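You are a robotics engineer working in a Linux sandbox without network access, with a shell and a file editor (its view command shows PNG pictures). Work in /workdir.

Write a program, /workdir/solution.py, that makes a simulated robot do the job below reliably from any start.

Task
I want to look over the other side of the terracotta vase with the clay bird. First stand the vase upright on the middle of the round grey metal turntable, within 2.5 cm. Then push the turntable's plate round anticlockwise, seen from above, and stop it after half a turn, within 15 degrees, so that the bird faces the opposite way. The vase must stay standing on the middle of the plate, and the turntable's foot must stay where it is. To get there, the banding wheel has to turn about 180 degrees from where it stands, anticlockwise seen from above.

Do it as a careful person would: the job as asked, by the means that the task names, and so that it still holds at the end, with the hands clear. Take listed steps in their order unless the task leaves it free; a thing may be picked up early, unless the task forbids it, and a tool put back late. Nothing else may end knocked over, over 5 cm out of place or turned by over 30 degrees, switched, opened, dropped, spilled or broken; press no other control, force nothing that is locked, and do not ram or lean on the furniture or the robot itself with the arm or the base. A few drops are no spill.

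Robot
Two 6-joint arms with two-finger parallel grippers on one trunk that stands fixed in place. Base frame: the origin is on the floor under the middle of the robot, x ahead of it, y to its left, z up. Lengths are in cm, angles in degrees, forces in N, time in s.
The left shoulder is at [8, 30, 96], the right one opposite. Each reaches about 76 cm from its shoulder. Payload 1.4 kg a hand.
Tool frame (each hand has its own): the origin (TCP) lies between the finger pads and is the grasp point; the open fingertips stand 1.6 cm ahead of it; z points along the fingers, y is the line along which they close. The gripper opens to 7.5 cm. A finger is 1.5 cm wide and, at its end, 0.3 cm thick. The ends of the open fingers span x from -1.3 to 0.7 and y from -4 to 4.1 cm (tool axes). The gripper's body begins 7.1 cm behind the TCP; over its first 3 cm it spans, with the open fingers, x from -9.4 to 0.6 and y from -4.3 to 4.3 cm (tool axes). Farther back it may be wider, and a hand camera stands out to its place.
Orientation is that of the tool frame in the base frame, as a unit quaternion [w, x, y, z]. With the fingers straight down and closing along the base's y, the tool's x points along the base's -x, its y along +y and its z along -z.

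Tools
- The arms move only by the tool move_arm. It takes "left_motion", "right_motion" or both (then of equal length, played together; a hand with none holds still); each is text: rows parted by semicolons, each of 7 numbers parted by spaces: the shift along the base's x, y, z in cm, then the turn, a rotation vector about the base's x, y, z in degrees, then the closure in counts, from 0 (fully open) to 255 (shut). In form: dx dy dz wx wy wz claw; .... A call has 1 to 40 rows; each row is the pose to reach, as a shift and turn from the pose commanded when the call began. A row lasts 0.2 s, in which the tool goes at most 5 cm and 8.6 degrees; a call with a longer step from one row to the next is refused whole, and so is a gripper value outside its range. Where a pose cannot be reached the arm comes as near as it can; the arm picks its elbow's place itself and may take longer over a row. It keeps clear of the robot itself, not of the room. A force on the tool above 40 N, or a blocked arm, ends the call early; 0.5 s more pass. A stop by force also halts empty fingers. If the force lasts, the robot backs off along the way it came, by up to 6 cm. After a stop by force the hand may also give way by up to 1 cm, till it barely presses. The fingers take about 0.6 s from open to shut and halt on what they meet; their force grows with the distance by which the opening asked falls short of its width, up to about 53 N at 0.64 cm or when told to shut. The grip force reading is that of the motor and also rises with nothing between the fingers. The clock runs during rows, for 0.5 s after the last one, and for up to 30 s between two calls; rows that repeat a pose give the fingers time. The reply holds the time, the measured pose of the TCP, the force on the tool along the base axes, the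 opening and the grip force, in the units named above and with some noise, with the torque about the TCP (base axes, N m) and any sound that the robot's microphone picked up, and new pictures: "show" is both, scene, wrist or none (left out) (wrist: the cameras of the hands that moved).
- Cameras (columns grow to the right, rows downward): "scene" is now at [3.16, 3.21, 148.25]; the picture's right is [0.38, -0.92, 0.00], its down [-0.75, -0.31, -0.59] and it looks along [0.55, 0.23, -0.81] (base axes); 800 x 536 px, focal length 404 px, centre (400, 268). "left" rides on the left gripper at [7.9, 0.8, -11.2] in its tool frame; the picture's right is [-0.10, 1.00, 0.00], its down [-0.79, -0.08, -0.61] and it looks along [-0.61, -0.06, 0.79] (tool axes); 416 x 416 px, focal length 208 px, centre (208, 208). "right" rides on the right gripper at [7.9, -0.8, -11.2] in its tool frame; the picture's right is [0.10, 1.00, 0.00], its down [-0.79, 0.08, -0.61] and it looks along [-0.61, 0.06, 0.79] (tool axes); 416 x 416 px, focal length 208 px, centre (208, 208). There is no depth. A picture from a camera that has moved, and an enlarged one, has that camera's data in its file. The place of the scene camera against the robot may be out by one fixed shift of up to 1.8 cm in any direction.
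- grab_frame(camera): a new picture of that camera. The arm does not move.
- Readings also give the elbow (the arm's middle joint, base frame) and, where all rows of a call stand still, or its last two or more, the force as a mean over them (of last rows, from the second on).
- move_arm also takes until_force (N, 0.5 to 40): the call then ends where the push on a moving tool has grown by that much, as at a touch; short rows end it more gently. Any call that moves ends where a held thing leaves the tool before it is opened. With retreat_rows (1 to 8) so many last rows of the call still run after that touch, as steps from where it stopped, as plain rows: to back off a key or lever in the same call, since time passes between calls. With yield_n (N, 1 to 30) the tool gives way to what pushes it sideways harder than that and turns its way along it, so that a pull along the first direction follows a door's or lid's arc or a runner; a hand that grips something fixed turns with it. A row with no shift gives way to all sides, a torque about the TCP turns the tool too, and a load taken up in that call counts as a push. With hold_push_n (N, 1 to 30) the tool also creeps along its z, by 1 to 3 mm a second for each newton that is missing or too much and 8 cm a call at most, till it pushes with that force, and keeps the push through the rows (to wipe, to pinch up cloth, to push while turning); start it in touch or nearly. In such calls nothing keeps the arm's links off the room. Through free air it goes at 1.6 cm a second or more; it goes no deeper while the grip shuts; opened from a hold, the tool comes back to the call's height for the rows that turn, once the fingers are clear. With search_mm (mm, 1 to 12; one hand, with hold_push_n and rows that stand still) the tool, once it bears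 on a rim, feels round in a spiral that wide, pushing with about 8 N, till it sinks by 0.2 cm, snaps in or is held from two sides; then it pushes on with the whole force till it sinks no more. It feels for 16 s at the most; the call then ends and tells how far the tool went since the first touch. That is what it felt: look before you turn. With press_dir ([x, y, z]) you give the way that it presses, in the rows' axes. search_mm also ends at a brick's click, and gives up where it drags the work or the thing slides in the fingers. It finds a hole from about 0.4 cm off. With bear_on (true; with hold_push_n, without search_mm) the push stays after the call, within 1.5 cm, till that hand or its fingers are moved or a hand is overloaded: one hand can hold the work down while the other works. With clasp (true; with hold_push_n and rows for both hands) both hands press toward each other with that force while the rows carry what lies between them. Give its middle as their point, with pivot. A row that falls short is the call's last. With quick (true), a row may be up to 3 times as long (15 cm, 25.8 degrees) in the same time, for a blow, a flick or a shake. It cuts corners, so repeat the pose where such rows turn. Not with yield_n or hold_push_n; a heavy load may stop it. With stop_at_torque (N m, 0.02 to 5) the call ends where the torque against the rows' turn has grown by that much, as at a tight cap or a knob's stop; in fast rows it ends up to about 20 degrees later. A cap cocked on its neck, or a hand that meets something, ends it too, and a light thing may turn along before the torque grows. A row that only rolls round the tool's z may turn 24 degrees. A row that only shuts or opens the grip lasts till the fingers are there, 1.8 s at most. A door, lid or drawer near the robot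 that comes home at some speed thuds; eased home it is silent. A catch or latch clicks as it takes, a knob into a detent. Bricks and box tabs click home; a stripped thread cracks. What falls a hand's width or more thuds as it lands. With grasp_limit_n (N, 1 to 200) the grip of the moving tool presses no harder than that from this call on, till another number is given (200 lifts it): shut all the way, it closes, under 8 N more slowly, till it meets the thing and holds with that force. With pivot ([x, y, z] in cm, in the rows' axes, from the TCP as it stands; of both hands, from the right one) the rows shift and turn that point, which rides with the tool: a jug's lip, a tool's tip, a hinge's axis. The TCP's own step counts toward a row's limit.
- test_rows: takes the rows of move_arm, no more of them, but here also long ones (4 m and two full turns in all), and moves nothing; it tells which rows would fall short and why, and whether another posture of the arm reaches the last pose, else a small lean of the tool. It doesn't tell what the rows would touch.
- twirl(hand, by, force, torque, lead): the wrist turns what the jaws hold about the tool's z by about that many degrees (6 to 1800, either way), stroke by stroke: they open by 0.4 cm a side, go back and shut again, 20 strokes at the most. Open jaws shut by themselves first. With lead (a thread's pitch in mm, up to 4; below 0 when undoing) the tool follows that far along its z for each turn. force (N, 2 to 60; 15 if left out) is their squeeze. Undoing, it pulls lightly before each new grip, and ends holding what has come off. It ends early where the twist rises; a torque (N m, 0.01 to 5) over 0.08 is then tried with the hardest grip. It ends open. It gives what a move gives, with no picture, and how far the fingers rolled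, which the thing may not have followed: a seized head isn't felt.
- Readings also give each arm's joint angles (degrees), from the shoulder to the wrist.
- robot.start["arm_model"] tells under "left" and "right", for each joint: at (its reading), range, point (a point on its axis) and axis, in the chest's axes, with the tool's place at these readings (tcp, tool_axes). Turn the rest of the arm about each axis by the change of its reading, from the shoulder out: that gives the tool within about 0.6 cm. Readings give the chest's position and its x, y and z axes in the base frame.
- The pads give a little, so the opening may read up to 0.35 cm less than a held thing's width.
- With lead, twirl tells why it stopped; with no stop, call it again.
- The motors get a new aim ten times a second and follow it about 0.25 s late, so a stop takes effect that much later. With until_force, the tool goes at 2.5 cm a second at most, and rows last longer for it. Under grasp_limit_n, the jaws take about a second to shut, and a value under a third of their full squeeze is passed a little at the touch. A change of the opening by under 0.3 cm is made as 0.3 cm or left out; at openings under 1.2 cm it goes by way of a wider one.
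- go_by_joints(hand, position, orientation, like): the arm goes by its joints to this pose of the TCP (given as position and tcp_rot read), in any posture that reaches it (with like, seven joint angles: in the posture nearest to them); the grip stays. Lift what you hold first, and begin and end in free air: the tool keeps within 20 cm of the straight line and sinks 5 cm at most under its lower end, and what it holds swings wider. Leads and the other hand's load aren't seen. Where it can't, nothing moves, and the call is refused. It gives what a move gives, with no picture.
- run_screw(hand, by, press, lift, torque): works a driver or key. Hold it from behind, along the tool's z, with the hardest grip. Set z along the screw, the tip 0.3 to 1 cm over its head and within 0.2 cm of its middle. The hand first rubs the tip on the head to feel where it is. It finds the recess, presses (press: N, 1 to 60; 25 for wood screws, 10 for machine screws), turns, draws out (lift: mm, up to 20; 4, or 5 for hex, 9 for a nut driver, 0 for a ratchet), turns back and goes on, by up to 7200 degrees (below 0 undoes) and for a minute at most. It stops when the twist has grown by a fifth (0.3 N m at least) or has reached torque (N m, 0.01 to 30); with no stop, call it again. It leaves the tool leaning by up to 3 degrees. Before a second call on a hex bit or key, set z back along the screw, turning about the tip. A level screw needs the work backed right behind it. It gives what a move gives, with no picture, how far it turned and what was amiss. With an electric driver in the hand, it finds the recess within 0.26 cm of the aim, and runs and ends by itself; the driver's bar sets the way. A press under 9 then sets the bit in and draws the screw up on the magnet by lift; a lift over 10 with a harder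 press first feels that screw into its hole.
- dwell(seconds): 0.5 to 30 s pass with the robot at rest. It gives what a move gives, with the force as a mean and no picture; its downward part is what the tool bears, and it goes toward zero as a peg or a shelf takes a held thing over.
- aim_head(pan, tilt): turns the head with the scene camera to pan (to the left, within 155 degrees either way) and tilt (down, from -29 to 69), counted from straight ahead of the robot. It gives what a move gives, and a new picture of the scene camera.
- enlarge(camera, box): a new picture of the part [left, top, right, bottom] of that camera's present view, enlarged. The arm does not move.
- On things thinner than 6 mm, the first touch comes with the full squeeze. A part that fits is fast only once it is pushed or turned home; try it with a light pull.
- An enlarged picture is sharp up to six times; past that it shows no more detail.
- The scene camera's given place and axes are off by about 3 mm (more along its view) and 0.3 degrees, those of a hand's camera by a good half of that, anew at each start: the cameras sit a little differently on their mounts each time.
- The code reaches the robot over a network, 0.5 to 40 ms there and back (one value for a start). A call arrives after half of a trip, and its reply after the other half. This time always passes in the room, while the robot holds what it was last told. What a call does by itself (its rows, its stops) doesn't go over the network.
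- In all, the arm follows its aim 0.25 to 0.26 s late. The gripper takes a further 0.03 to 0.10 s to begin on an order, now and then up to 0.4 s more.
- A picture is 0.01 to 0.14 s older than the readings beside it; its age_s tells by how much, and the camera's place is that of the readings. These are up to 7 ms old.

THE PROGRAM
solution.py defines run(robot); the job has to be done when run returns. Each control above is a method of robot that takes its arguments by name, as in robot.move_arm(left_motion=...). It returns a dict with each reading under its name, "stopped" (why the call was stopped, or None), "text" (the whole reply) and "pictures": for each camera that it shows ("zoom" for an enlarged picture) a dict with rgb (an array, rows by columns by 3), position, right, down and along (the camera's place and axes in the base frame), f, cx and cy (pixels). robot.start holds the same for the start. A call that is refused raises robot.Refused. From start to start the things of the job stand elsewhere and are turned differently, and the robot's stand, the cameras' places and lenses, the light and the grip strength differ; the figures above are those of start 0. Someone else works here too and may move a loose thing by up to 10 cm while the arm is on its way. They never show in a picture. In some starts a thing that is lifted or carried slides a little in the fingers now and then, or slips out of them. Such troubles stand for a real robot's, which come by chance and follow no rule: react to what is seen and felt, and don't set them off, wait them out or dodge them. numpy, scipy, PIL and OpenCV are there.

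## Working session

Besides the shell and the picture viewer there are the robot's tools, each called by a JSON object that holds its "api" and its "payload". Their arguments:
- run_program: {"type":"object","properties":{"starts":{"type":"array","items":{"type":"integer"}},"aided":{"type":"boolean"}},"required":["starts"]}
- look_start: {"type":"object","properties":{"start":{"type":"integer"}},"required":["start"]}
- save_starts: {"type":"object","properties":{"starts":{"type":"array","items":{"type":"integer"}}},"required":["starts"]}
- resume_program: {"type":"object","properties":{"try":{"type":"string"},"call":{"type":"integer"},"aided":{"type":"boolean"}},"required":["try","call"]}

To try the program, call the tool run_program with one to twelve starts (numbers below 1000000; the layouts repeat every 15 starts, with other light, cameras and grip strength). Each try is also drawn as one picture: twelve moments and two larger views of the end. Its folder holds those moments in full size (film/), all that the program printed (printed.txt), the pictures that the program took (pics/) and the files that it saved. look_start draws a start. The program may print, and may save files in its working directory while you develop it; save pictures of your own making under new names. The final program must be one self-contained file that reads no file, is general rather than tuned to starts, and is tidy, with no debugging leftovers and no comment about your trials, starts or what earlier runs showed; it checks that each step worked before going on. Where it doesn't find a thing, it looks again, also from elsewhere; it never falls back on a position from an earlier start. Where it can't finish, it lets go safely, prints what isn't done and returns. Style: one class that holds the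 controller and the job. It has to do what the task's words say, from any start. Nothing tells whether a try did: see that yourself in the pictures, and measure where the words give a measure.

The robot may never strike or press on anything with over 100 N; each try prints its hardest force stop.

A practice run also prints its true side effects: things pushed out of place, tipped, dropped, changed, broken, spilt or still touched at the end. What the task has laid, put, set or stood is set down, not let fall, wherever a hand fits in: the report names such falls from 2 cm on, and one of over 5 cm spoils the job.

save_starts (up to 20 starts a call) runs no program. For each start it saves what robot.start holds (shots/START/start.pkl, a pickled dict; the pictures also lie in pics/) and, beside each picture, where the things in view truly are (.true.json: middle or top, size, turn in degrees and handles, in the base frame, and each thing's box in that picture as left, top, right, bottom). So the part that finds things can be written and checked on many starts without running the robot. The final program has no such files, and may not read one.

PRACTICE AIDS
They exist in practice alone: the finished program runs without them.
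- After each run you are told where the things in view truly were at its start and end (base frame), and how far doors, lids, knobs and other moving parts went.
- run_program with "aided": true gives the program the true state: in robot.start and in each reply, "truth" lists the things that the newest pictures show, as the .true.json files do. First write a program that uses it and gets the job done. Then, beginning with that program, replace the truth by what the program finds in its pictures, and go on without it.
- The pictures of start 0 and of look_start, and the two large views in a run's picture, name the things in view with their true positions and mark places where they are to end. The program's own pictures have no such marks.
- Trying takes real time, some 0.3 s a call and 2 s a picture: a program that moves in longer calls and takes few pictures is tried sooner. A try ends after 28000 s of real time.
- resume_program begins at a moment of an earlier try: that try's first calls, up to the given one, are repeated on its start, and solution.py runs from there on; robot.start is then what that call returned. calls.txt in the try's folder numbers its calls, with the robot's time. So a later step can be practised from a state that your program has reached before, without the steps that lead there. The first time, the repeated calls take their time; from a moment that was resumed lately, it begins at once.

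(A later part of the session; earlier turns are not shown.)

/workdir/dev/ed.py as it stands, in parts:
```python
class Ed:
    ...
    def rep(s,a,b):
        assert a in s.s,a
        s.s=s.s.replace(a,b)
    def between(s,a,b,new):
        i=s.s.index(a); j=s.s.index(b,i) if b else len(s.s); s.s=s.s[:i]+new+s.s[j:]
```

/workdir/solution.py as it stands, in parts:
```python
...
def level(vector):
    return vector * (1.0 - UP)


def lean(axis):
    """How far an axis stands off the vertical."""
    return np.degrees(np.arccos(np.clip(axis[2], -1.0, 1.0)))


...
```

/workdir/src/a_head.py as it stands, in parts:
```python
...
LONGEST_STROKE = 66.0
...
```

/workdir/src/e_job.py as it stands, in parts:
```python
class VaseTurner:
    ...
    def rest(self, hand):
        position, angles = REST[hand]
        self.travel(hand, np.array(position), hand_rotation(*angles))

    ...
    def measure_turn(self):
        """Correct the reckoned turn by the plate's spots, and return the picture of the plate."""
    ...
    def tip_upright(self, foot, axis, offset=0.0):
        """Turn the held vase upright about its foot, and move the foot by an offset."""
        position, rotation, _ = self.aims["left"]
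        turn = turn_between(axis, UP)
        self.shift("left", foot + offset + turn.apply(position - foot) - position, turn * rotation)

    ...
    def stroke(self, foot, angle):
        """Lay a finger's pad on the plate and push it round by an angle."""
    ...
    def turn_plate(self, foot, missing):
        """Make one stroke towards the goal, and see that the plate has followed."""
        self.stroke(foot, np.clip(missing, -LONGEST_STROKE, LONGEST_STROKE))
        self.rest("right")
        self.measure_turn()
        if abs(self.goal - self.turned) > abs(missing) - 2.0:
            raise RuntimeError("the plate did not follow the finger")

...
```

```bash
cd /workdir && cat dev/build.sh && cat src/a_head.py && cat src/e_job.py
```

```text
#!/bin/bash
# build.sh dev|snap|final
cd /workdir
if [ "$1" = final ]; then cat src/*.py | grep -v -E '^\s*(LOG|SNAP)\(' > solution.py
else (cat src/*.py dev/wrap.py; [ "$1" = snap ] && echo "DO_SNAP=True" || echo "DO_SNAP=False"; [ -n "$2" ] && cat $2) > solution.py; fi
python -c "import ast;ast.parse(open('solution.py').read())"
"""Stand the bird vase on the banding wheel and push the wheel's plate half a turn round.

Lengths are in cm, angles in degrees and forces in N. The scene camera finds the vase, the
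plate and the plate's turn. The arms are soft and their readings rough, so each hand goes the
last of its way by its own camera, and the sag under a load is allowed for in the commands.
"""
from collections import namedtuple
from itertools import chain

import cv2
import numpy as np
from scipy.interpolate import CubicSpline
from scipy.optimize import least_squares
from scipy.spatial.transform import Rotation

UP = np.array([0.0, 0.0, 1.0])
LEVEL_PLANE = np.eye(3)[:2]

# In a tool's frame: the line along which the fingers close, and the way they point.
ACROSS, FORWARD = np.eye(3)[1:]

# The part of a table top that the arms can work on: its middle, and how far it spans each way.
WORK_MIDDLE = np.array([50.0, 12.0, 76.0])
WORK_SPAN = 36.0

# The vase: (radius, height) along its outline, from under the foot to the top of the lip.
VASE_PROFILE = np.array([
    (2.30, 0.00), (2.67, 0.15), (3.17, 0.50), (3.67, 1.04), (4.07, 1.96), (4.32, 3.19),
    (4.38, 5.00), (4.37, 7.00), (4.35, 9.00), (4.24, 11.00), (4.10, 12.01), (3.76, 12.96),
    (3.03, 13.76), (2.25, 14.37), (1.81, 15.00), (1.72, 15.70), (2.00, 16.44), (2.50, 16.94),
    (2.84, 17.14), (2.97, 17.32), (2.86, 17.49), (2.60, 17.55)])
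LIP_HEIGHT = 17.3
ROLLING_RADIUS = 3.4

# The wheel: the rings cut into its plate, and the two spots of paint that show its turn.
PLATE_HEIGHT = 8.25
PLATE_RADIUS = 9.0
RING_RADII = np.array([1.6, 3.2, 4.8, 6.4, 8.0])
BLUE_RADIUS, ORANGE_RADIUS, ORANGE_LEAD = 5.4, 6.65, -137.0

# The arms: joint stiffness in N cm per radian, what is left unused of each joint's range, and
# poses that leave the scene camera's view free.
JOINT_STIFFNESS = np.repeat([8000.0, 1000.0], 3)
JOINT_MARGINS = np.array([(3.0, -3.0)] * 2 + [(28.0, -3.0)] + [(3.0, -3.0)] * 3)
REST = {"left": ([33.0, 42.0, 106.0], (20.0, 30.0, 0.0)),
        "right": ([33.0, -34.0, 99.0], (0.0, 55.0, -90.0))}
HEAD_POSES = [(10.0, 52.0), (30.0, 55.0), (-12.0, 55.0), (10.0, 66.0), (10.0, 40.0)]
OPEN, SHUT, AJAR = 0, 255, 51
MOST_ROWS = 40

# Where a tool is meant to be, and the load that pulls it down there.
Aim = namedtuple("Aim", "position rotation load")

# Holds of the left hand: a height on the vase's axis, and where that lies in the tool's frame.
Hold = namedtuple("Hold", "height point")
LIP = Hold(LIP_HEIGHT, np.array([-1.5, 0.0, -0.8]))
BELLY = Hold(5.0, np.array([1.7, 0.0, 3.4]))
FIRM_GRIP, LIGHT_GRIP, BELLY_PRESS = 25.0, 12.0, 6.0
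STAND_OFF, LAST_STAGE = 11.0, 5.0
VASE_WEIGHT = 4.8
UNREAD_SAG = 0.5
CLEARANCE = 2.5

# The right hand pushes the plate with the pad of its upper finger, at PAD in the tool's frame.
PAD = np.array([0.0, -3.0, 1.5])
PUSH_RADIUS = 7.5
PUSH_FORCE = 3.0
LONGEST_STROKE = 66.0

# What counts as done: the vase's distance from the middle before and during the turn, and the
# turn that may still be missing.
CENTRED, STILL_CENTRED = 1.5, 2.2
TURNED = 5.5
MOST_STEPS, MOST_SETBACKS = 30, 12


class VaseTurner:
    """The controller and the job. A step that has not worked raises RuntimeError."""

    def __init__(self, robot):
        self.robot = robot
        self.readings = robot.start
        self.scene = robot.start["pictures"]["scene"]
        self.arms = {hand: arm_in_base(robot.start, hand) for hand in REST}
        self.commands = {hand: self.pose(hand) for hand in REST}
        self.aims = {hand: Aim(*self.pose(hand), 0.0) for hand in REST}
        self.claws = {hand: OPEN for hand in REST}
        self.squeeze = FIRM_GRIP
        self.safe_aim = None
        self.plate = None
        self.spot_zero = None
        self.placed = False
        self.turned = 0.0
        self.goal = None
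        self.setbacks = 0

    # Moving

    def pose(self, hand):
        w, x, y, z = self.readings[hand + "_tcp_rot"]
        return np.array(self.readings[hand + "_position"], float), Rotation.from_quat([x, y, z, w])

    def tool_point(self, hand, point):
        position, rotation = self.pose(hand)
        return position + rotation.apply(point)

    def play(self, hand, aims):
        """Take a hand through aims, one to a row."""
        for first in range(0, len(aims), MOST_ROWS):
            part = aims[first:first + MOST_ROWS]
            poses = [command_for(self.arms[hand], aim) for aim in part]
            origin, facing = self.commands[hand]
            rows = [[*(place - origin), *(turn * facing.inv()).as_rotvec(degrees=True)]
                    for place, turn in poses]
            motion = "; ".join(" ".join(f"{value:.3f}" for value in row) + f" {self.claws[hand]}"
                               for row in rows)
            self.readings = self.robot.move_arm(**{hand + "_motion": motion},
                                                grasp_limit_n=self.squeeze)
            if self.readings["stopped"] or "out of reach" in self.readings["text"]:
                self.commands[hand], self.aims[hand] = self.pose(hand), Aim(*self.pose(hand), 0.0)
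                raise RuntimeError(self.readings["stopped"] or f"the {hand} arm fell short")
            self.commands[hand], self.aims[hand] = poses[-1], part[-1]

    def shift(self, hand, offset, rotation=None, load=None, step=1.2):
        """Move a hand in a straight line, starting and ending gently."""
        position, facing, borne = self.aims[hand]
        turn = np.zeros(3) if rotation is None else (rotation * facing.inv()).as_rotvec()
        gain = 0.0 if load is None else load - borne
        rows = int(max(length(offset) / step, np.degrees(length(turn)) / 5.0, abs(gain) / 0.6)) + 1
        self.play(hand, [Aim(position + part * offset, Rotation.from_rotvec(part * turn) * facing,
                             borne + part * gain)
                         for part in eased(np.r_[np.arange(1, rows + 1) / rows, 1.0])])

    def travel(self, hand, position, rotation):
        """Move an empty hand by a way that stays as high as its higher end."""
        offset = position - self.aims[hand].position
        if offset[2] > 0.0:
            self.shift(hand, offset[2] * UP, step=2.0)
        self.shift(hand, level(offset), rotation, step=3.0)
        if offset[2] < 0.0:
            self.shift(hand, offset[2] * UP, step=2.0)

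    def bear(self, hand, load):
        """Take up a load or put it off on the spot; a negative load presses down."""
        self.shift(hand, np.zeros(3), load=load)

    def set_claw(self, hand, closure):
        self.claws[hand] = closure
        self.play(hand, [self.aims[hand]] * 5)

    def rest(self, hand):
        position, angles = REST[hand]
        self.travel(hand, np.array(position), hand_rotation(*angles))

    def raise_hands(self):
        """Bring the hands straight up from the table and out of the scene camera's view."""
        for hand, height in (("left", 101.0), ("right", 97.0)):
            rise = max(height - self.aims[hand].position[2], 0.0)
            self.shift(hand, rise * UP, hand_rotation(0.0, 65.0), step=3.0)
            self.rest(hand)

    def clear_hands(self):
        """Let go of the vase where it is safe, and take both hands up and back to their rest."""
        if self.holding():
            self.put_back()
        for hand, (position, _) in REST.items():
            if length(position - self.aims[hand].position) > 0.1:
                if self.claws[hand] == SHUT:
                    self.set_claw(hand, OPEN)
                rise = 7.0 if hand == "left" else position[2] - self.aims[hand].position[2]
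                self.shift(hand, rise * UP, load=0.0)
                self.rest(hand)

    # Looking

    def close_up(self, foot):
        """An enlarged scene picture of what stands at a place, or None if that is out of view."""
        middle = foot + 6.0 * UP
        pixel = np.array(project(self.scene, middle))
        size = self.scene["rgb"].shape[1::-1]
        if np.any(pixel < 0.0) or np.any(pixel > size):
            return None
        half = 14.0 * self.scene["f"] / ((middle - self.scene["position"]) @ self.scene["along"])
        box = np.clip([pixel - half, pixel + half], 0, size).astype(int).ravel().tolist()
        return self.robot.enlarge(camera="scene", box=box)["pictures"]["zoom"]

    def overviews(self):
        """Scene pictures from one head pose after another."""
        for pan, tilt in HEAD_POSES:
            self.readings = self.robot.aim_head(pan=pan, tilt=tilt)
            self.scene = self.readings["pictures"]["scene"]
            yield self.scene

    def plate_guesses(self):
        if self.plate is not None:
            yield self.plate
        for overview in self.overviews():
            yield search_rings(overview, WORK_MIDDLE + PLATE_HEIGHT * UP, WORK_SPAN)

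    def find_plate(self):
        """Measure anew where the plate is, and return the picture that shows it."""
        for guess in self.plate_guesses():
            picture = self.close_up(guess)
            if picture is None:
                continue
            middle, share = fit_rings(picture, search_rings(picture, guess, 3.0))
            if share > 0.38:
                LOG("plate at", middle, share)
                self.plate = middle
                return picture
        raise RuntimeError("the turntable was not found")

    def measure_turn(self):
        """Correct the reckoned turn by the plate's spots, and return the picture of the plate."""
        for _ in chain([self.scene], self.overviews()):
            picture = self.find_plate()
            spot = spot_bearing(picture, self.plate)
            if spot is not None:
                if self.spot_zero is None:
                    self.spot_zero = spot - self.turned
                self.turned += wrap(spot - self.spot_zero - self.turned)
                return picture
            LOG("no spot")
        print("The plate's spots are not in sight: its turn is reckoned from the hand's way.")
        return picture

    def find_vase(self):
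        """The foot and the axis of the vase on the table, standing or fallen."""
        table = level(WORK_MIDDLE) + (self.plate[2] - PLATE_HEIGHT) * UP
        for overview in self.overviews():
            guess, _ = search_vase(overview, terracotta(overview), table, UP, WORK_SPAN)
            picture = self.close_up(guess)
            vase = picture and standing_vase(picture, guess, 3.0)
            if not vase:
                guess, direction = search_fallen_vase(overview, table)
                picture = self.close_up(guess)
                vase = picture and fallen_vase(picture, guess, direction)
            if vase:
                return vase
        raise RuntimeError("the vase was not found")

    def sight_vase(self, hand, lip, axes):
        """The vase's foot and axis as a hand's camera sees them, near where they are expected."""
        picture = self.robot.grab_frame(camera=hand)["pictures"][hand]
        foot, axis, share = nearby_vase(picture, lip, axes)
        LOG("sight", hand, foot, np.degrees(axis[:2]), share)
        if share < 0.48:
            raise RuntimeError(f"the vase is not where the {hand} hand expects it")
        return foot, axis

    def sight_hold(self, hold=LIP, axis=UP, ahead=0.0):
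        """Where the left camera sees a hold on the vase, and how far off its place that is."""
        expected = self.tool_point("left", hold.point + ahead * FORWARD)
        foot, axis = self.sight_vase("left", expected + (LIP_HEIGHT - hold.height) * axis, [axis])
        seen = foot + hold.height * axis
        LOG("lip in tool", ahead, self.pose("left")[1].inv().apply(seen - expected))
        return seen, seen - expected

    # Handling the vase

    def line_up(self, hold, axis, ahead, tolerance, limit):
        """Correct the left hand till the hold on the vase lies straight ahead, at a distance."""
        for allowed in tolerance * np.linspace(1.0, 1.8, 7):
            _, error = self.sight_hold(hold, axis, ahead)
            if length(error) > limit:
                raise RuntimeError("the vase has moved")
            across = error @ self.pose("left")[1].apply(ACROSS)
            if abs(across) < allowed and length(error) < 2.0 * allowed:
                return
            self.shift("left", error)
        raise RuntimeError("the fingers did not line up with the vase")

    def approach(self, hold, foot, axis, rotation):
        """Bring the open left hand up to a hold on the vase, by stages."""
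        self.travel("left", grip_position(hold, foot, axis, rotation, STAND_OFF), rotation)
        self.line_up(hold, axis, STAND_OFF, 0.8, 6.0)
        self.shift("left", (STAND_OFF - LAST_STAGE) * rotation.apply(FORWARD))
        self.line_up(hold, axis, LAST_STAGE, 0.3, 3.0)
        self.shift("left", LAST_STAGE * rotation.apply(FORWARD))
        self.line_up(hold, axis, 0.0, 0.3, 2.5)

    def holding(self):
        return (self.claws["left"] == SHUT and self.readings["left_finger_gap"] > 2.5
                and self.readings["left_grip_force"] > 3.0)

    def pinch(self, squeeze):
        self.squeeze, self.safe_aim = squeeze, self.aims["left"]
        self.set_claw("left", SHUT)
        if not self.holding():
            raise RuntimeError("the fingers did not close on the vase")

    def held_lip(self):
        if not self.holding():
            raise RuntimeError("the vase has slipped out of the fingers")
        return self.sight_hold()[0]

    def tip_upright(self, foot, axis, offset=0.0):
        """Turn the held vase upright about its foot, and move the foot by an offset."""
        position, rotation, _ = self.aims["left"]
        turn = turn_between(axis, UP)
        self.shift("left", foot + offset + turn.apply(position - foot) - position, turn * rotation)

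    def put_back(self):
        """Bring the held vase back to where it was borne last."""
        self.bear("left", VASE_WEIGHT)
        self.shift("left", CLEARANCE * UP)
        offset = self.safe_aim.position - self.aims["left"].position
        self.shift("left", level(offset), self.safe_aim.rotation)
        self.shift("left", offset[2] * UP, step=0.6)
        self.bear("left", 0.0)

    def release(self):
        """Open the fingers and centre them on the lip, so that they leave without brushing it."""
        self.set_claw("left", OPEN)
        across = self.aims["left"].rotation.apply(ACROSS)
        for _ in range(3):
            error = self.sight_hold()[1] @ across
            if abs(error) < 0.45:
                break
            self.shift("left", error * across + 0.5 * UP)

    # Standing the vase on the plate

    def lift(self, foot):
        """Lift the vase from where it stands till it clears the plate; return where its foot is."""
        lip = self.held_lip()
        self.bear("left", VASE_WEIGHT)
        rise = np.zeros(3)
        for _ in range(4):
            lack = self.plate[2] + CLEARANCE - foot[2] - rise[2]
            if lack < 0.7:
                return foot + rise
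            self.shift("left", lack * UP, step=0.9)
            rise = self.held_lip() - lip - UNREAD_SAG * UP
        raise RuntimeError("the vase did not come up")

    def carry(self, foot):
        """Bring the lifted vase upright over the middle of the plate; return where its foot is."""
        self.find_plate()
        lip, axis = self.held_lip(), UP
        for _ in range(6):
            self.tip_upright(foot, axis, level(self.plate - foot))
            before, lip = lip, self.held_lip()
            foot, axis = held_vase(self.find_plate(), foot + lip - before)
            if lean(axis) < 2.5:
                axis = UP
                if length(level(foot - self.plate)) < 0.7:
                    break
        return foot

    def set_down(self, foot):
        """Lower the vase till the plate bears it; return where its foot is."""
        self.shift("left", (self.plate[2] - foot[2]) * UP, step=0.4)
        self.bear("left", 0.0)
        if self.pose("left")[0][2] < self.aims["left"].position[2] - 2.0:
            raise RuntimeError("the plate did not take the vase's weight")
        return held_vase(self.find_plate(), level(foot) + self.plate[2] * UP)[0]

    def stand_vase(self, foot):
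        rotation = carrying_grip(self.arms["left"], foot, self.plate)
        if rotation is None:
            raise RuntimeError("the vase or the turntable is out of reach")
        self.approach(LIP, foot, UP, rotation)
        self.pinch(FIRM_GRIP)
        for _ in range(3):
            foot = self.set_down(self.carry(self.lift(foot)))
            if length(level(foot - self.plate)) < CENTRED:
                self.release()
                return
        raise RuntimeError("the vase did not come down on the middle of the plate")

    # Raising a fallen vase

    def pull_back(self, foot, axis, distance):
        """Set the open fingers astride a fallen vase and draw it over the table, foot first."""
        rotation = fallen_grip(self.arms["left"], BELLY, foot, axis)
        if rotation is None:
            raise RuntimeError("the vase has fallen over out of reach")
        self.approach(BELLY, foot, axis, rotation)
        self.bear("left", -BELLY_PRESS)
        self.shift("left", -distance * level(axis), step=0.8)
        self.bear("left", 0.0)

    def raise_vase(self, foot, axis, rotation):
        """Take a fallen vase by its lip and tip it up on to its foot."""
        path = raising_path(self.arms["left"], foot, axis, self.plate[2] - PLATE_HEIGHT, rotation)
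        self.approach(LIP, foot, axis, rotation)
        self.pinch(LIGHT_GRIP)
        offset = self.aims["left"].position - path[0].position
        path = [aim._replace(position=aim.position + offset) for aim in path]
        self.safe_aim = path[-1]
        self.play("left", path)
        for _ in range(6):
            swivels = np.outer([0.0, -14.0, 14.0, -28.0, 28.0], self.pose("left")[1].apply(ACROSS))
            foot, axis = self.sight_vase("left", self.tool_point("left", LIP.point),
                                         Rotation.from_rotvec(swivels, degrees=True).apply(UP))
            if lean(axis) < 4.5:
                self.release()
                return
            self.tip_upright(foot, axis)
            self.safe_aim = self.aims["left"]
        raise RuntimeError("the vase did not come upright")

    def recover(self, foot, axis):
        """Raise a fallen vase, or first draw it to where the hand can get at its lip."""
        for distance in range(0, 28, 3):
            drawn = foot - distance * level(axis)
            lip = drawn + LIP_HEIGHT * axis - self.plate
            if length(level(lip)) < PLATE_RADIUS + 6.5 and lip[2] < 0.5:
                continue
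            rotation = fallen_grip(self.arms["left"], LIP, drawn, axis)
            if rotation is None:
                continue
            if distance == 0:
                self.raise_vase(foot, axis, rotation)
            else:
                self.pull_back(foot, axis, distance + 3.0)
            return
        raise RuntimeError("the hand cannot get at the lip of the fallen vase")

    # Turning the plate

    def stroke(self, foot, angle):
        """Lay a finger's pad on the plate and push it round by an angle."""
        near = bearing(self.arms["right"]["point"][0] - self.plate)
        rotation = hand_rotation(near + 180.0, 55.0, -90.0)
        lookout = self.plate + 13.0 * heading(near) + 15.0 * UP - rotation.apply(PAD)
        self.claws["right"] = AJAR
        self.travel("right", lookout, rotation)
        seen, axis = self.sight_vase("right", foot + LIP_HEIGHT * UP, [UP])
        pad = self.tool_point("right", PAD)
        middle = pad + turn_between(axis, UP).apply(seen - pad) + self.plate - foot
        LOG("middle", middle - self.plate)
        outward = heading(near + angle * np.linspace(-0.5, 0.5, int(abs(angle) / 3.0) + 3))
        arc = middle + (PUSH_RADIUS + 0.4 * (foot - self.plate) @ outward[0]) * outward
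        for height, step in ((4.0, 2.0), (2.0, 1.2), (0.0, 0.5)):
            self.shift("right", arc[0] + height * UP - self.tool_point("right", PAD), step=step)
        self.bear("right", -PUSH_FORCE)
        SNAP(self)
        offset = self.aims["right"].position - arc[0]
        self.play("right", [Aim(place + offset, rotation, -PUSH_FORCE) for place in arc[1:]])
        self.turned += angle
        SNAP(self)
        self.bear("right", 0.0)
        self.shift("right", 3.0 * UP, step=0.7)
        self.shift("right", lookout - self.aims["right"].position, step=2.0)

    def turn_plate(self, foot, missing):
        """Make one stroke towards the goal, and see that the plate has followed."""
        self.stroke(foot, np.clip(missing, -LONGEST_STROKE, LONGEST_STROKE))
        self.rest("right")
        self.measure_turn()
        if abs(self.goal - self.turned) > abs(missing) - 2.0:
            raise RuntimeError("the plate did not follow the finger")

    # The job

    def next_step(self):
        """Look at the wheel and the vase and do what is due; tell whether all was found done."""
        self.clear_hands()
        self.placed = False
        foot, axis = standing_vase(self.measure_turn(), self.plate, 7.0) or self.find_vase()
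        self.placed = length(foot - self.plate) < (CENTRED if self.goal is None else STILL_CENTRED)
        if self.placed and self.goal is None:
            # A turn that the plate took while the vase was put on is split between the two.
            self.goal = 180.0 + np.clip(0.5 * self.turned, -6.0, 6.0)
        LOG("remaining" if self.placed else "turned", (self.goal or 0.0) - self.turned, foot - self.plate)
        if lean(axis) > 20.0:
            self.recover(foot, axis)
        elif not self.placed:
            self.stand_vase(foot)
        elif abs(self.goal - self.turned) > TURNED:
            self.turn_plate(foot, self.goal - self.turned)
        else:
            return True
        return False

    def attempt(self, step):
        """What a step returns, or False after a setback."""
        try:
            return step()
        except (RuntimeError, self.robot.Refused) as trouble:
            print(f"Setback: {trouble}.")
            LOG("SETBACK", trouble)
            self.setbacks += 1
            return False

    def run(self):
        self.attempt(self.raise_hands)
        for _ in range(MOST_STEPS):
            if self.attempt(self.next_step):
                print(f"Done: the vase stands on the plate, turned by {self.turned:.0f} degrees.")
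                return
            if self.setbacks >= MOST_SETBACKS:
                break
        self.attempt(self.clear_hands)
        if not self.placed:
            print("Not done: the vase does not stand on the middle of the plate.")
        print(f"Not done: the plate has turned by {self.turned:.0f} of 180 degrees.")


def run(robot):
    VaseTurner(robot).run()
```

```bash
cd /workdir && cat src/b_vision.py src/c_vase.py src/d_arm.py; cat dev/ed.py; cat dev/strokes.py; cat dev/summ.py
```

```text
def heading(degrees):
    """Level unit vectors at these bearings."""
    angle = np.radians(degrees)
    return np.stack([np.cos(angle), np.sin(angle), np.zeros_like(angle)], axis=-1)


def bearing(vector):
    return np.degrees(np.arctan2(vector[1], vector[0]))


def wrap(degrees):
    return (degrees + 180.0) % 360.0 - 180.0


def length(vector):
    return np.linalg.norm(vector, axis=-1)


def unit(vector):
    return vector / length(vector)[..., None]


def level(vector):
    return vector * (1.0 - UP)


def lean(axis):
    """How far an axis stands off the vertical."""
    return np.degrees(np.arccos(np.clip(axis[2], -1.0, 1.0)))


def eased(times):
    """The progress of a motion that starts and ends gently, at times from 0 to 1."""
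    return times ** 2 * (3.0 - 2.0 * times)


def turn_between(first, second):
    """The least rotation that takes one unit vector to another."""
    return Rotation.from_quat([*np.cross(first, second), 1.0 + first @ second])


def project(picture, points):
    """Columns and rows of points in a picture; those behind the camera fall far outside it."""
    offset = points - picture["position"]
    scale = picture["f"] / np.maximum(offset @ picture["along"], 1e-3)
    return (picture["cx"] - 0.5 + scale * (offset @ picture["right"]),
            picture["cy"] - 0.5 + scale * (offset @ picture["down"]))


def sample(picture, image, points):
    """The image's values at a table (n, m, 3) of points, NaN outside the picture."""
    columns, rows = (np.clip(a, -9, 9999).astype(np.float32) for a in project(picture, points))
    return cv2.remap(image, columns, rows, cv2.INTER_LINEAR, borderValue=(np.nan,) * 3)


def blur(image, sigma):
    return cv2.GaussianBlur(image.astype(np.float32), (0, 0), sigma)


def dark_lines(picture):
    """How much darker each pixel is than its close surroundings."""
    grey = np.log(picture["rgb"].mean(axis=2) + 10.0)
    return blur(grey, 1.8) - blur(grey, 0.7)


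def search_rings(picture, around, span):
    """The place within span of a point that looks most like the middle of the plate's rings."""
    eye = picture["position"]
    pixel = length(around - eye) / picture["f"]
    cell = max(0.1, 0.7 * pixel)
    ticks = np.arange(-span - PLATE_RADIUS, span + PLATE_RADIUS, cell)
    grid = around + np.stack(np.meshgrid(ticks, ticks, [0.0]), axis=-1)[:, :, 0]
    lines = blur(np.clip(dark_lines(picture) * pixel / 0.003, 0.0, 1.0), 0.4 * cell / pixel)
    lines = np.nan_to_num(sample(picture, lines, grid))
    half = int(1.2 * PLATE_RADIUS / cell)
    radius = cell * np.hypot(*np.mgrid[-half:half + 1, -half:half + 1])
    best, middle = -np.inf, None
    for scale in np.arange(0.86, 1.15, 0.1 * cell):
        miss = np.abs(radius[..., None] - scale * RING_RADII).min(axis=-1)
        inside = radius < scale * (RING_RADII[-1] + 0.5)
        pattern = np.exp(-0.5 * (miss / cell) ** 2)
        pattern = (pattern - pattern[inside].mean()) * inside
        match = cv2.filter2D(lines, -1, pattern / np.abs(pattern).sum(),
                             borderType=cv2.BORDER_CONSTANT)
        if match.max() > best:
            best = match.max()
            middle = eye + (grid.reshape(-1, 3)[match.argmax()] - eye) / scale
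    return middle


def fit_rings(picture, middle):
    """The plate's middle from its rings, and the share of the outer rings that is seen."""
    lines = dark_lines(picture)
    outward = np.tile(heading(np.arange(0.0, 360.0, 3.0)), (3, 1))
    radii = np.repeat(RING_RADII[-3:], 120)
    for width in (0.45, 0.3, 0.3):
        steps = np.linspace(-width, width, 61)
        points = middle + outward[:, None] * (radii[:, None] + steps)[..., None]
        miss = steps[np.nan_to_num(sample(picture, lines, points)).argmax(axis=1)]
        design = np.column_stack([outward[:, :2], radii])
        change = np.zeros(3)
        for spread in (0.3, 0.15, 0.08, 0.04, 0.03):
            weight = 1.0 / (1.0 + ((miss - design @ change) / spread) ** 2)
            change = np.linalg.lstsq(design * weight[:, None], miss * weight, rcond=None)[0]
        eye = picture["position"]
        middle = eye + (middle + level(change) - eye) / (1.0 + change[2])
    return middle, np.mean(np.abs(miss - design @ change) < 0.04)


def spot_contrast(picture, tint, middle, radius, bearings):
    """By how much each point of a circle on the plate outdoes all its surroundings in a tint."""
    centres = middle + radius * heading(bearings)[:, None]
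    halo = sample(picture, tint, centres + 0.5 * heading(np.arange(0.0, 360.0, 30.0)))
    contrast = sample(picture, tint, centres)[:, 0] - halo.max(axis=1)
    return np.maximum(np.nan_to_num(contrast), 0.0)


def spot_bearing(picture, middle):
    """The bearing of the blue spot from the plate's middle, told by either spot, or None."""
    red, green, blue = np.log(blur(picture["rgb"], 1.5) + 15.0).transpose(2, 0, 1)
    bearings = np.arange(0.0, 360.0, 0.5)
    score = (spot_contrast(picture, blue - red, middle, BLUE_RADIUS, bearings)
             + spot_contrast(picture, red - blue, middle, ORANGE_RADIUS, bearings + ORANGE_LEAD))
    best = bearings[score.argmax()]
    rival = score[np.abs(wrap(bearings - best)) > 8.0].max()
    return best if score.max() > max(0.15, 2.0 * rival) else None


def terracotta(picture):
    """How much each pixel has the vase's colour, from 0 to 1."""
    red, green, blue = blur(picture["rgb"], 0.8).transpose(2, 0, 1)
    return (np.clip(((red - green) / (red + 10.0) - 0.1) / 0.2, 0.0, 1.0)
            * np.clip(((red - blue) / (red + 10.0) - 0.2) / 0.45, 0.0, 1.0))


def sight_axes(picture, feet, axis):
    """Axes of a vase at each foot, the first across the line of sight and the last its own."""
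    across = unit(np.cross(axis, feet - picture["position"]))
    return np.stack([across, np.cross(axis, across), np.broadcast_to(axis, across.shape)], axis=-2)


def vase_outline(picture, foot, axis, top=np.inf):
    """Points of the vase's outline in a picture, up to a height, and their outward normals."""
    run = np.r_[0.0, np.cumsum(length(np.diff(VASE_PROFILE, axis=0)))]
    curve = CubicSpline(run, VASE_PROFILE)
    ticks = np.linspace(0.0, run[-1], 160)
    radius, height = curve(ticks).T[..., None, None]
    widening, rise = unit(curve(ticks, 1)).T[..., None, None]
    outward = heading(np.arange(0.0, 360.0, 3.0)) @ sight_axes(picture, foot, axis)
    points = foot + height * axis + radius * outward
    normals = rise * outward - widening * axis
    facing = np.sum(normals * (points - picture["position"]), axis=-1) < 0.0
    edge = (facing != np.roll(facing, 1, axis=1)) | (facing != np.r_[facing[:1], facing[:-1]])
    shape = np.zeros(picture["rgb"].shape[:2], np.float32)
    for ring in np.clip(np.stack(project(picture, points), axis=-1), -3000, 3000):
        cv2.fillConvexPoly(shape, np.round(ring).astype(np.int32), 1.0)
    shape = cv2.morphologyEx(shape, cv2.MORPH_CLOSE, np.ones((5, 5)))
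    edge &= np.nan_to_num(sample(picture, shape, points + 0.35 * normals)) < 0.5
    edge &= height[..., 0] < top
    return points[edge], normals[edge]


def search_vase(picture, colour, foot, axis, span, plane=LEVEL_PLANE, top=np.inf):
    """The foot, shifted by up to span in a plane, that fits the colours best, and its score."""
    best = 0.0
    for step in (1.0, 0.35):
        points, normals = (part[::5] for part in vase_outline(picture, foot, axis, top))
        if len(points) == 0:
            break
        ticks = step * np.arange(-(span // step), span // step + 1)
        feet = foot + np.stack(np.meshgrid(ticks, ticks), axis=-1).reshape(-1, 2) @ plane
        turns = sight_axes(picture, foot, axis).T @ sight_axes(picture, feet, axis)
        inner, outer = (sample(picture, colour, feet[:, None] + (points - foot + side) @ turns)
                        for side in (-step * normals, step * normals))
        in_view = np.maximum(np.isfinite(inner - outer).sum(axis=1), 0.6 * len(points))
        score = np.nansum(inner - outer, axis=1) / in_view
        foot, best, span = feet[score.argmax()], score.max(), 2.2
    return foot, best


def edge_offsets(picture, colour, points, normals, width):
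    """How far along each normal the vase's edge is seen, and whether one is seen there at all."""
    steps = np.arange(-width - 0.3, width + 0.31, 0.03)
    probes = points[:, None] + normals[:, None] * steps[:, None]
    tone = np.sqrt(sample(picture, blur(picture["rgb"], 0.8), probes) + 10.0)
    clay = sample(picture, colour, probes)
    sharpness = length(tone[:, 12:-8] - tone[:, 8:-12])
    strength = np.nan_to_num(sharpness * (0.3 + clay[:, :-20]) * (1.1 - clay[:, 20:]))
    return steps[10:-10][strength.argmax(axis=1)], strength.max(axis=1) > 0.5


def fit_vase(picture, colour, foot, axis, give, top=np.inf):
    """The vase's foot and axis fitted to its outline, and the share of the outline that is seen.

    give tells how far the foot's height and the axis' direction may be expected to be off.
    """
    stiffness = np.diag(0.5 / np.r_[3.0, 3.0, give[0], np.radians([give[1]] * 3)])
    total = np.zeros(6)
    for width in (0.9, 0.6, 0.3, 0.3):
        points, normals = vase_outline(picture, foot, axis, top)
        if len(points) == 0:
            return foot, axis, 0.0
        miss, seen = edge_offsets(picture, colour, points, normals, width)
        design = np.column_stack([normals, np.cross(points - foot, normals)])
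        change = np.zeros(6)
        for spread in width * np.array([1.0, 0.5, 0.3, 0.3]):
            weight = seen / (1.0 + ((miss - design @ change) / spread) ** 2)
            change = np.linalg.lstsq(np.r_[design * weight[:, None], stiffness],
                                     np.r_[miss * weight, -stiffness @ total], rcond=None)[0]
        total += change
        foot, axis = foot + change[:3], Rotation.from_rotvec(change[3:]).apply(axis)
    in_view = max(np.isfinite(sample(picture, colour, points[None])).sum(), 0.5 * len(points))
    return foot, axis, np.sum(seen & (np.abs(miss - design @ change) < 0.1)) / in_view


def best_vase(picture, guesses, span, give, plane=LEVEL_PLANE, top=np.inf):
    """The best of the fits that begin with a search round each guess of (foot, axis)."""
    colour = terracotta(picture)
    fits = []
    for foot, axis in guesses:
        start, _ = search_vase(picture, colour, foot, axis, span, plane, top)
        fits.append(fit_vase(picture, colour, start, axis, give, top))
    return max(fits, key=lambda fit: fit[2])


def standing_vase(picture, near, span):
    """The vase's foot and axis if a picture shows it upright on the level of a place near it."""
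    foot, _, share = best_vase(picture, [(near, UP)], span, (0.01, 0.01))
    LOG("standing", foot, share)
    return (foot, UP) if share > 0.5 else None


def held_vase(picture, near):
    """The held vase's foot and axis, told by its lower part; as expected where that is hidden."""
    foot, axis, share = best_vase(picture, [(near, UP)], 8.0, (0.3, 8.0), top=11.0)
    LOG("down", foot - near, np.degrees(axis[:2]), share)
    return (foot, axis) if share > 0.35 else (near, UP)


def resting(place, direction, slope):
    """The foot and axis of a vase that rests on a place, pointing along a bearing and a slope."""
    cos, sin, _ = heading(slope)
    return place + np.max(VASE_PROFILE @ [cos, -sin]) * UP, cos * heading(direction) + sin * UP


def search_fallen_vase(picture, table):
    """The place under the belly and the bearing of what looks most like the vase on its side."""
    colour = terracotta(picture)
    directions = np.arange(0.0, 360.0, 15.0)
    feet, scores = zip(*(search_vase(picture, colour, *resting(table, direction, 0.0), WORK_SPAN)
                         for direction in directions))
    foot, direction = feet[np.argmax(scores)], directions[np.argmax(scores)]
    return level(foot) + 7.0 * heading(direction) + table[2] * UP, direction


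def fallen_vase(picture, near, direction):
    """The vase's foot and axis if a picture shows it lying or leaning, either way round."""
    guesses = [resting(near - 7.0 * heading(direction + turn), direction + turn, slope)
               for turn in (-8.0, 8.0, 172.0, 188.0) for slope in (0.0, 28.0)]
    foot, axis, share = best_vase(picture, guesses, 4.0, (0.5, 10.0))
    LOG("fallen", foot, axis, share)
    return (foot, axis) if share > 0.5 else None


def nearby_vase(picture, lip, axes):
    """The fit of the vase in a hand camera's picture, begun from several axes and distances."""
    sight = unit(lip - 5.0 * axes[0] - picture["position"])
    across = sight_axes(picture, lip, axes[0])[0]
    guesses = [(lip - LIP_HEIGHT * axis + farther * sight, axis)
               for axis in axes for farther in np.arange(-4.5, 4.6, 1.5)]
    return best_vase(picture, guesses, 5.0, (3.0, 8.0), [across, np.cross(sight, across)])


def hand_rotation(azimuth, pitch, roll=0.0):
    """The tool's orientation when its fingers point along a bearing, pitch degrees downwards."""
    return Rotation.from_euler("ZYZ", [azimuth, 90.0 + pitch, roll], degrees=True)


def arm_in_base(start, hand):
    """The model of an arm's six moving joints in the base frame."""
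    arm = {key: np.array(start["arm_model"][hand][key], float)
           for key in ("at", "range", "point", "axis", "tcp", "tool_axes")}
    for key in ("point", "axis", "tcp", "tool_axes"):
        arm[key] = arm[key] @ start["chest axes"]
    for key in ("point", "tcp"):
        arm[key] += start["chest position"]
    moving = np.ptp(arm["range"], axis=1) > 0.0
    for key in ("at", "range", "point", "axis"):
        arm[key] = arm[key][moving]
    arm["range"] += JOINT_MARGINS
    return arm


def tool_pose(arm, angles):
    """The tool's position and orientation at these joint angles, and their rates per radian."""
    turn, shift, axes, points = np.eye(3), np.zeros(3), [], []
    joints = Rotation.from_rotvec(arm["axis"] * (angles - arm["at"])[:, None], degrees=True)
    for joint, axis, point in zip(joints.as_matrix(), arm["axis"], arm["point"]):
        axes.append(turn @ axis)
        points.append(turn @ point + shift)
        turn, shift = turn @ joint, shift + turn @ (point - joint @ point)
    position = turn @ arm["tcp"] + shift
    rates = np.hstack([np.cross(axes, position - points), axes]).T
    return position, Rotation.from_matrix(turn @ arm["tool_axes"].T), rates


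def joint_angles(arm, position, rotation):
    """The joint angles that come nearest to a pose, and whether they reach it."""
    weight = np.repeat([1.0, 10.0], 3)

    def miss(angles):
        place, turn, _ = tool_pose(arm, angles)
        return weight * np.r_[place - position, (turn * rotation.inv()).as_rotvec()]

    fit = least_squares(miss, np.clip(arm["at"], *arm["range"].T),
                        lambda angles: np.radians(weight[:, None] * tool_pose(arm, angles)[2]),
                        bounds=arm["range"].T, ftol=1e-4, xtol=1e-4, max_nfev=40)
    return fit.x, length(fit.fun) < 0.05


def reaches(arm, position, rotation):
    return joint_angles(arm, position, rotation)[1]


def command_for(arm, aim):
    """The pose to command so that the tool comes as near as it can to an aim, despite the load."""
    angles, _ = joint_angles(arm, aim.position, aim.rotation)
    sag = np.degrees(aim.load * tool_pose(arm, angles)[2][2] / JOINT_STIFFNESS)
    return tool_pose(arm, np.clip(angles + sag, *arm["range"].T))[:2]


def grip_position(hold, foot, axis, rotation, ahead=0.0):
    """Where the tool is when the vase lies a distance ahead of its place in a hold."""
    return foot + hold.height * axis - rotation.apply(hold.point + ahead * FORWARD)


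def can_grip(arm, hold, foot, axis, rotation):
    """Whether an arm reaches a hold on the vase, and the last stage of the way to it."""
    return all(reaches(arm, grip_position(hold, foot, axis, rotation, ahead), rotation)
               for ahead in (0.0, LAST_STAGE))


def carrying_grip(arm, foot, plate):
    """An orientation of the hand that serves both for taking and for placing the vase, or None."""
    ends = level(np.array([foot, plate]))
    azimuth = bearing(unit(ends - level(arm["point"][0])).sum(axis=0))
    for swing in (0.0, 20.0, -20.0, -40.0):
        for pitch in (30.0, 22.0, 14.0, 38.0):
            rotation = hand_rotation(azimuth + swing, pitch)
            lifted = grip_position(LIP, ends + (plate[2] + 2.0 * CLEARANCE) * UP, UP, rotation)
            if can_grip(arm, LIP, foot, UP, rotation) and all(
                    reaches(arm, position, rotation) for position in lifted):
                LOG("grip", azimuth, swing, pitch)
                return rotation
    return None


def fallen_grip(arm, hold, foot, axis):
    """The best orientation in which the hand reaches a hold on a fallen vase, or None."""
    direction, slope = bearing(axis), 90.0 - lean(axis)
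    if hold is BELLY:
        choices = [hand_rotation(direction, pitch) for pitch in (60.0, 75.0, 50.0)]
    else:
        choices = [hand_rotation(direction, pitch - slope) for pitch in (102.0, 92.0, 82.0)]
        choices += [hand_rotation(direction + 180.0, pitch) for pitch in (72.0, 80.0, 62.0, 52.0)]
    return next((choice for choice in choices if can_grip(arm, hold, foot, axis, choice)), None)


def raising_path(arm, foot, axis, table, first):
    """Aims that tip a fallen vase up as it rolls on its foot's edge and swivels in the grip."""
    facing = bearing((turn_between(axis, UP) * first).apply(ACROSS)) - 90.0
    spin = wrap(bearing(foot - arm["point"][0]) - facing)
    spin -= np.clip(spin, -35.0, 35.0)
    turn = (hand_rotation(facing + spin, 30.0) * first.inv()).as_rotvec()
    rolling = ROLLING_RADIUS * (np.radians(spin) * np.cross(axis, UP) - level(axis))
    path = []
    for part in eased(np.linspace(0.0, 1.0, MOST_ROWS)):
        place = level(foot) + part * rolling + table * UP
        under, along = resting(place, bearing(axis), 90.0 - (1.0 - part) * lean(axis))
        rotation = Rotation.from_rotvec(part * turn) * first
        across = rotation.apply(ACROSS)
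        rotation = turn_between(across, unit(across - (across @ along) * along)) * rotation
        load = 0.4 * VASE_WEIGHT * min(1.0, 8.0 * part, 4.0 * (1.0 - part))
        path.append(Aim(grip_position(LIP, under, along, rotation), rotation, load))
    return path


class Ed:
    def __init__(s,f): s.f='/workdir/src/'+f; s.s=open(s.f).read()
    def __enter__(s): return s
    def __exit__(s,t,*a):
        if t is None: open(s.f,'w').write(s.s)
    def rep(s,a,b):
        assert a in s.s,a
        s.s=s.s.replace(a,b)
    def between(s,a,b,new):
        i=s.s.index(a); j=s.s.index(b,i) if b else len(s.s); s.s=s.s[:i]+new+s.s[j:]
import sys,re
for d in sys.argv[1:]:
    o=d[-10:]
    for l in open(d+'/log.txt'):
        l=re.sub(r' +',' ',l.strip()).replace('[ ','[')
        if l.startswith('remaining'): o+='\n  rem '+l.split()[1][:-1]
        if l.startswith('sight right'): o+=' sh '+l.split()[-1]
        if l.startswith('middle'): o+=' '+l[7:]+' w'
        if l.startswith('no spot'): o+=' NOSPOT'
        m=re.match(r'\d+ \S*stroke\S* .* w (\S+)',l)
        if m and 'travel' not in l: o+=' %d'%float(m[1])
    print(o)
import sys,re,pickle,numpy as np
for d in sys.argv[1:]:
    L=pickle.load(open(d+'/log.pkl','rb')); V=[e for e in L if 'bird vase' in e['T'] and 'banding wheel' in e['T']]
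    txt=open(d+'/log.txt').read(); o=[d[5:]]
    if V:
        y0=V[0]['T']['bird vase']['yaw']; wr=lambda a:(a+180)%360-180
        for k,e in enumerate(V):
            if 'left_motion' in e['kw'] and re.search('set_down|release|withdraw.shift',e['tag']):
                v=e['T']['bird vase']; o.append('%s:y%d,t%d,w%d'%(re.search('set_down|release|withdraw',e['tag'])[0][0],wr(v['yaw']-y0),v['tilt'],e['T']['banding wheel']['now']))
            if k:
                for n,key in (('bird vase','centre'),('banding wheel','centre')):
                    dd=np.linalg.norm(np.array(e['T'][n][key])-V[k-1]['T'][n][key])
                    if dd>1.5 and (n!='bird vase' or not re.search('lift|carry|set_down|stroke',e['tag'])): o.append('MOVED %s %.1f@%s'%(n[:4],dd,e['tag']))
        T=V[-1]['T']; o.append('| off %.1f w%.0f y%d'%(np.linalg.norm(np.array(T['bird vase']['centre'][:2])-T['banding wheel']['centre'][:2]),T['banding wheel']['now'],(T['bird vase']['yaw']-y0)%360))
    o.append('rem '+' '.join('%d'%float(x) for x in re.findall(r'remaining (\S+)',txt)))
    for k in ('sight left','sight right','down'): o.append('%.2f'%min([float(x) for x in re.findall(k+r' .* (\S+)\n',txt)]+[9]))
    print(*o)
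```

```bash
cd /workdir && cat > /tmp/e1.py <<'EOF'
exec(open('/workdir/dev/ed.py').read())
with Ed('a_head.py') as e:
    e.rep("TURNED = 5.5","TURNED = 6.5")
with Ed('e_job.py') as e:
    e.rep("""        self.goal = None
        self.setbacks = 0
""","""        self.goal = None
        self.stroke_gain = 1.0
        self.setbacks = 0
""")
    e.between('''    def turn_plate(''','''    # The job''','''    def turn_plate(self, foot, missing):
        """Make one stroke towards the goal, and see how well the plate has followed."""
        before = self.turned
        angle = np.clip(missing / self.stroke_gain, -LONGEST_STROKE, LONGEST_STROKE)
        self.stroke(foot, angle)
        self.rest("right")
        self.measure_turn()
        self.stroke_gain = np.clip((self.turned - before) / angle, 0.9, 1.25)
        if abs(self.goal - self.turned) > abs(missing) - 2.0:
            raise RuntimeError("the plate did not follow the finger")

''')
    e.rep("""        for _ in range(6):
            self.tip_upright(foot, axis, level(self.plate - foot))""","""        for look in range(6):
            self.tip_upright(foot, axis, level(self.plate - foot))""")
    e.rep("            if lean(axis) < 2.5:\n","            if look > 0 or lean(axis) < 2.5:\n")
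EOF
python /tmp/e1.py && dev/build.sh final && awk 'length>100' solution.py; python -m pyflakes solution.py 2>&1 | head; wc -l solution.py; grep -n -E "LOG|SNAP" solution.py
python - <<'EOF'
import ast,re
s=open('/workdir/solution.py').read(); t=ast.parse(s)
names=[n.name for n in ast.walk(t) if isinstance(n,(ast.FunctionDef,ast.ClassDef))]+[n.id for n in ast.walk(t) if isinstance(n,ast.Name) and n.id.isupper()]
for n in set(names):
    if len(re.findall(r'\b'+n+r'\b',s))<2: print('unused',n)
for f in ast.walk(t):
    if isinstance(f,ast.FunctionDef):
        st={n.id for n in ast.walk(f) if isinstance(n,ast.Name) and isinstance(n.ctx,ast.Store)}|{a.arg for a in f.args.args}
        ld={n.id for n in ast.walk(f) if isinstance(n,ast.Name) and isinstance(n.ctx,ast.Load)}
        if st-ld-{'_'}: print(f.name,st-ld-{'_'})
EOF
```

```text
python3.13: No module named pyflakes
881 solution.py
unused __init__
spot_bearing {'green'}
```

```bash
cd /workdir && python - <<'EOF'
exec(open('/workdir/dev/ed.py').read())
with Ed('b_vision.py') as e:
    e.rep("red, green, blue = np.log(","red, _, blue = np.log(")
EOF
dev/build.sh final; cp solution.py dev/final_v1.py
```

```text
(no output)
```

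{"api": "run_program", "payload": {"starts": [100]}}

```text
start 100: the program ran to its end; ended at 134 s after 87 calls; force stops 0; side effects: none; picture: runs/026_start100/film.png
truly, at the start (base frame, cm): bird vase middle [42.5, 17.1, 85.7], turned 14.0 degrees; banding wheel plate top [46.4, -1.3, 85.2], turned -44.0 degrees; banding wheel middle [46.4, -1.3, 84.5], turned to -0.0 degrees (shut 0.0, open 360.0); clay ball middle [33.2, 36.2, 78.2]; banding wheel stand middle [46.4, -1.3, 79.8], turned -44.0 degrees; clay tub lid middle [52.8, 59.0, 82.1], turned -34.0 degrees; clay tub middle [52.8, 59.0, 79.6], turned -34.0 degrees; round rolling board middle [67.6, 15.0, 77.2], turned -44.0 degrees; right table drawer middle [69.4, -20.6, 68.5], slid to 0.0 (shut 0.0, open 25.0); kingfisher sketch middle [72.5, 49.1, 77.0], its own corners [[60.2, 45.6, 77.0], [71.7, 36.3, 77.0], [84.9, 52.7, 77.0], [73.3, 61.9, 77.0]], 100% lying open
truly, at the end (base frame, cm): bird vase middle [46.1, -1.0, 93.9], turned -162.0 degrees; banding wheel plate top [46.4, -1.3, 85.2], turned 141.0 degrees; banding wheel middle [46.4, -1.3, 84.5], turned to 184.3 degrees (shut 0.0, open 360.0); clay ball middle [33.2, 36.2, 78.2]; clay tub lid middle [52.8, 59.0, 82.1], turned -34.0 degrees; fan rotor middle [35.9, 78.8, 103.5], turned to 0.0 degrees (shut 0.0, open 180.0); clay tub middle [52.8, 59.0, 79.6], turned -34.0 degrees; small round clay cutter middle [8.3, 60.1, 77.9], turned -44.0 degrees; banding wheel stand middle [46.4, -1.3, 79.8], turned -44.0 degrees; left table drawer middle [18.8, 27.7, 68.5], slid to 0.0 (shut 0.0, open 25.0); large round clay cutter middle [14.1, 69.8, 77.9], turned -44.0 degrees; desk fan middle [37.3, 82.8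, 96.9], turned -20.0 degrees
truly, parts that move: banding wheel turns from 0 (shut) to 360 (open) degrees: -0 at the start, -5.2 to 186 on the way, 184.3 at the end; right table drawer slides from 0 (shut) to 250 (open) mm: 0 at the start, 0 to 0 on the way, 0 at the end; fan rotor turns from 0 (shut) to 180 (open) degrees: 0 at the start, 0 to 0 on the way, 0 at the end; left table drawer slides from 0 (shut) to 250 (open) mm: 0 at the start, 0 to 0 on the way, 0 at the end
Done: the vase stands on the plate, turned by 184 degrees.
```

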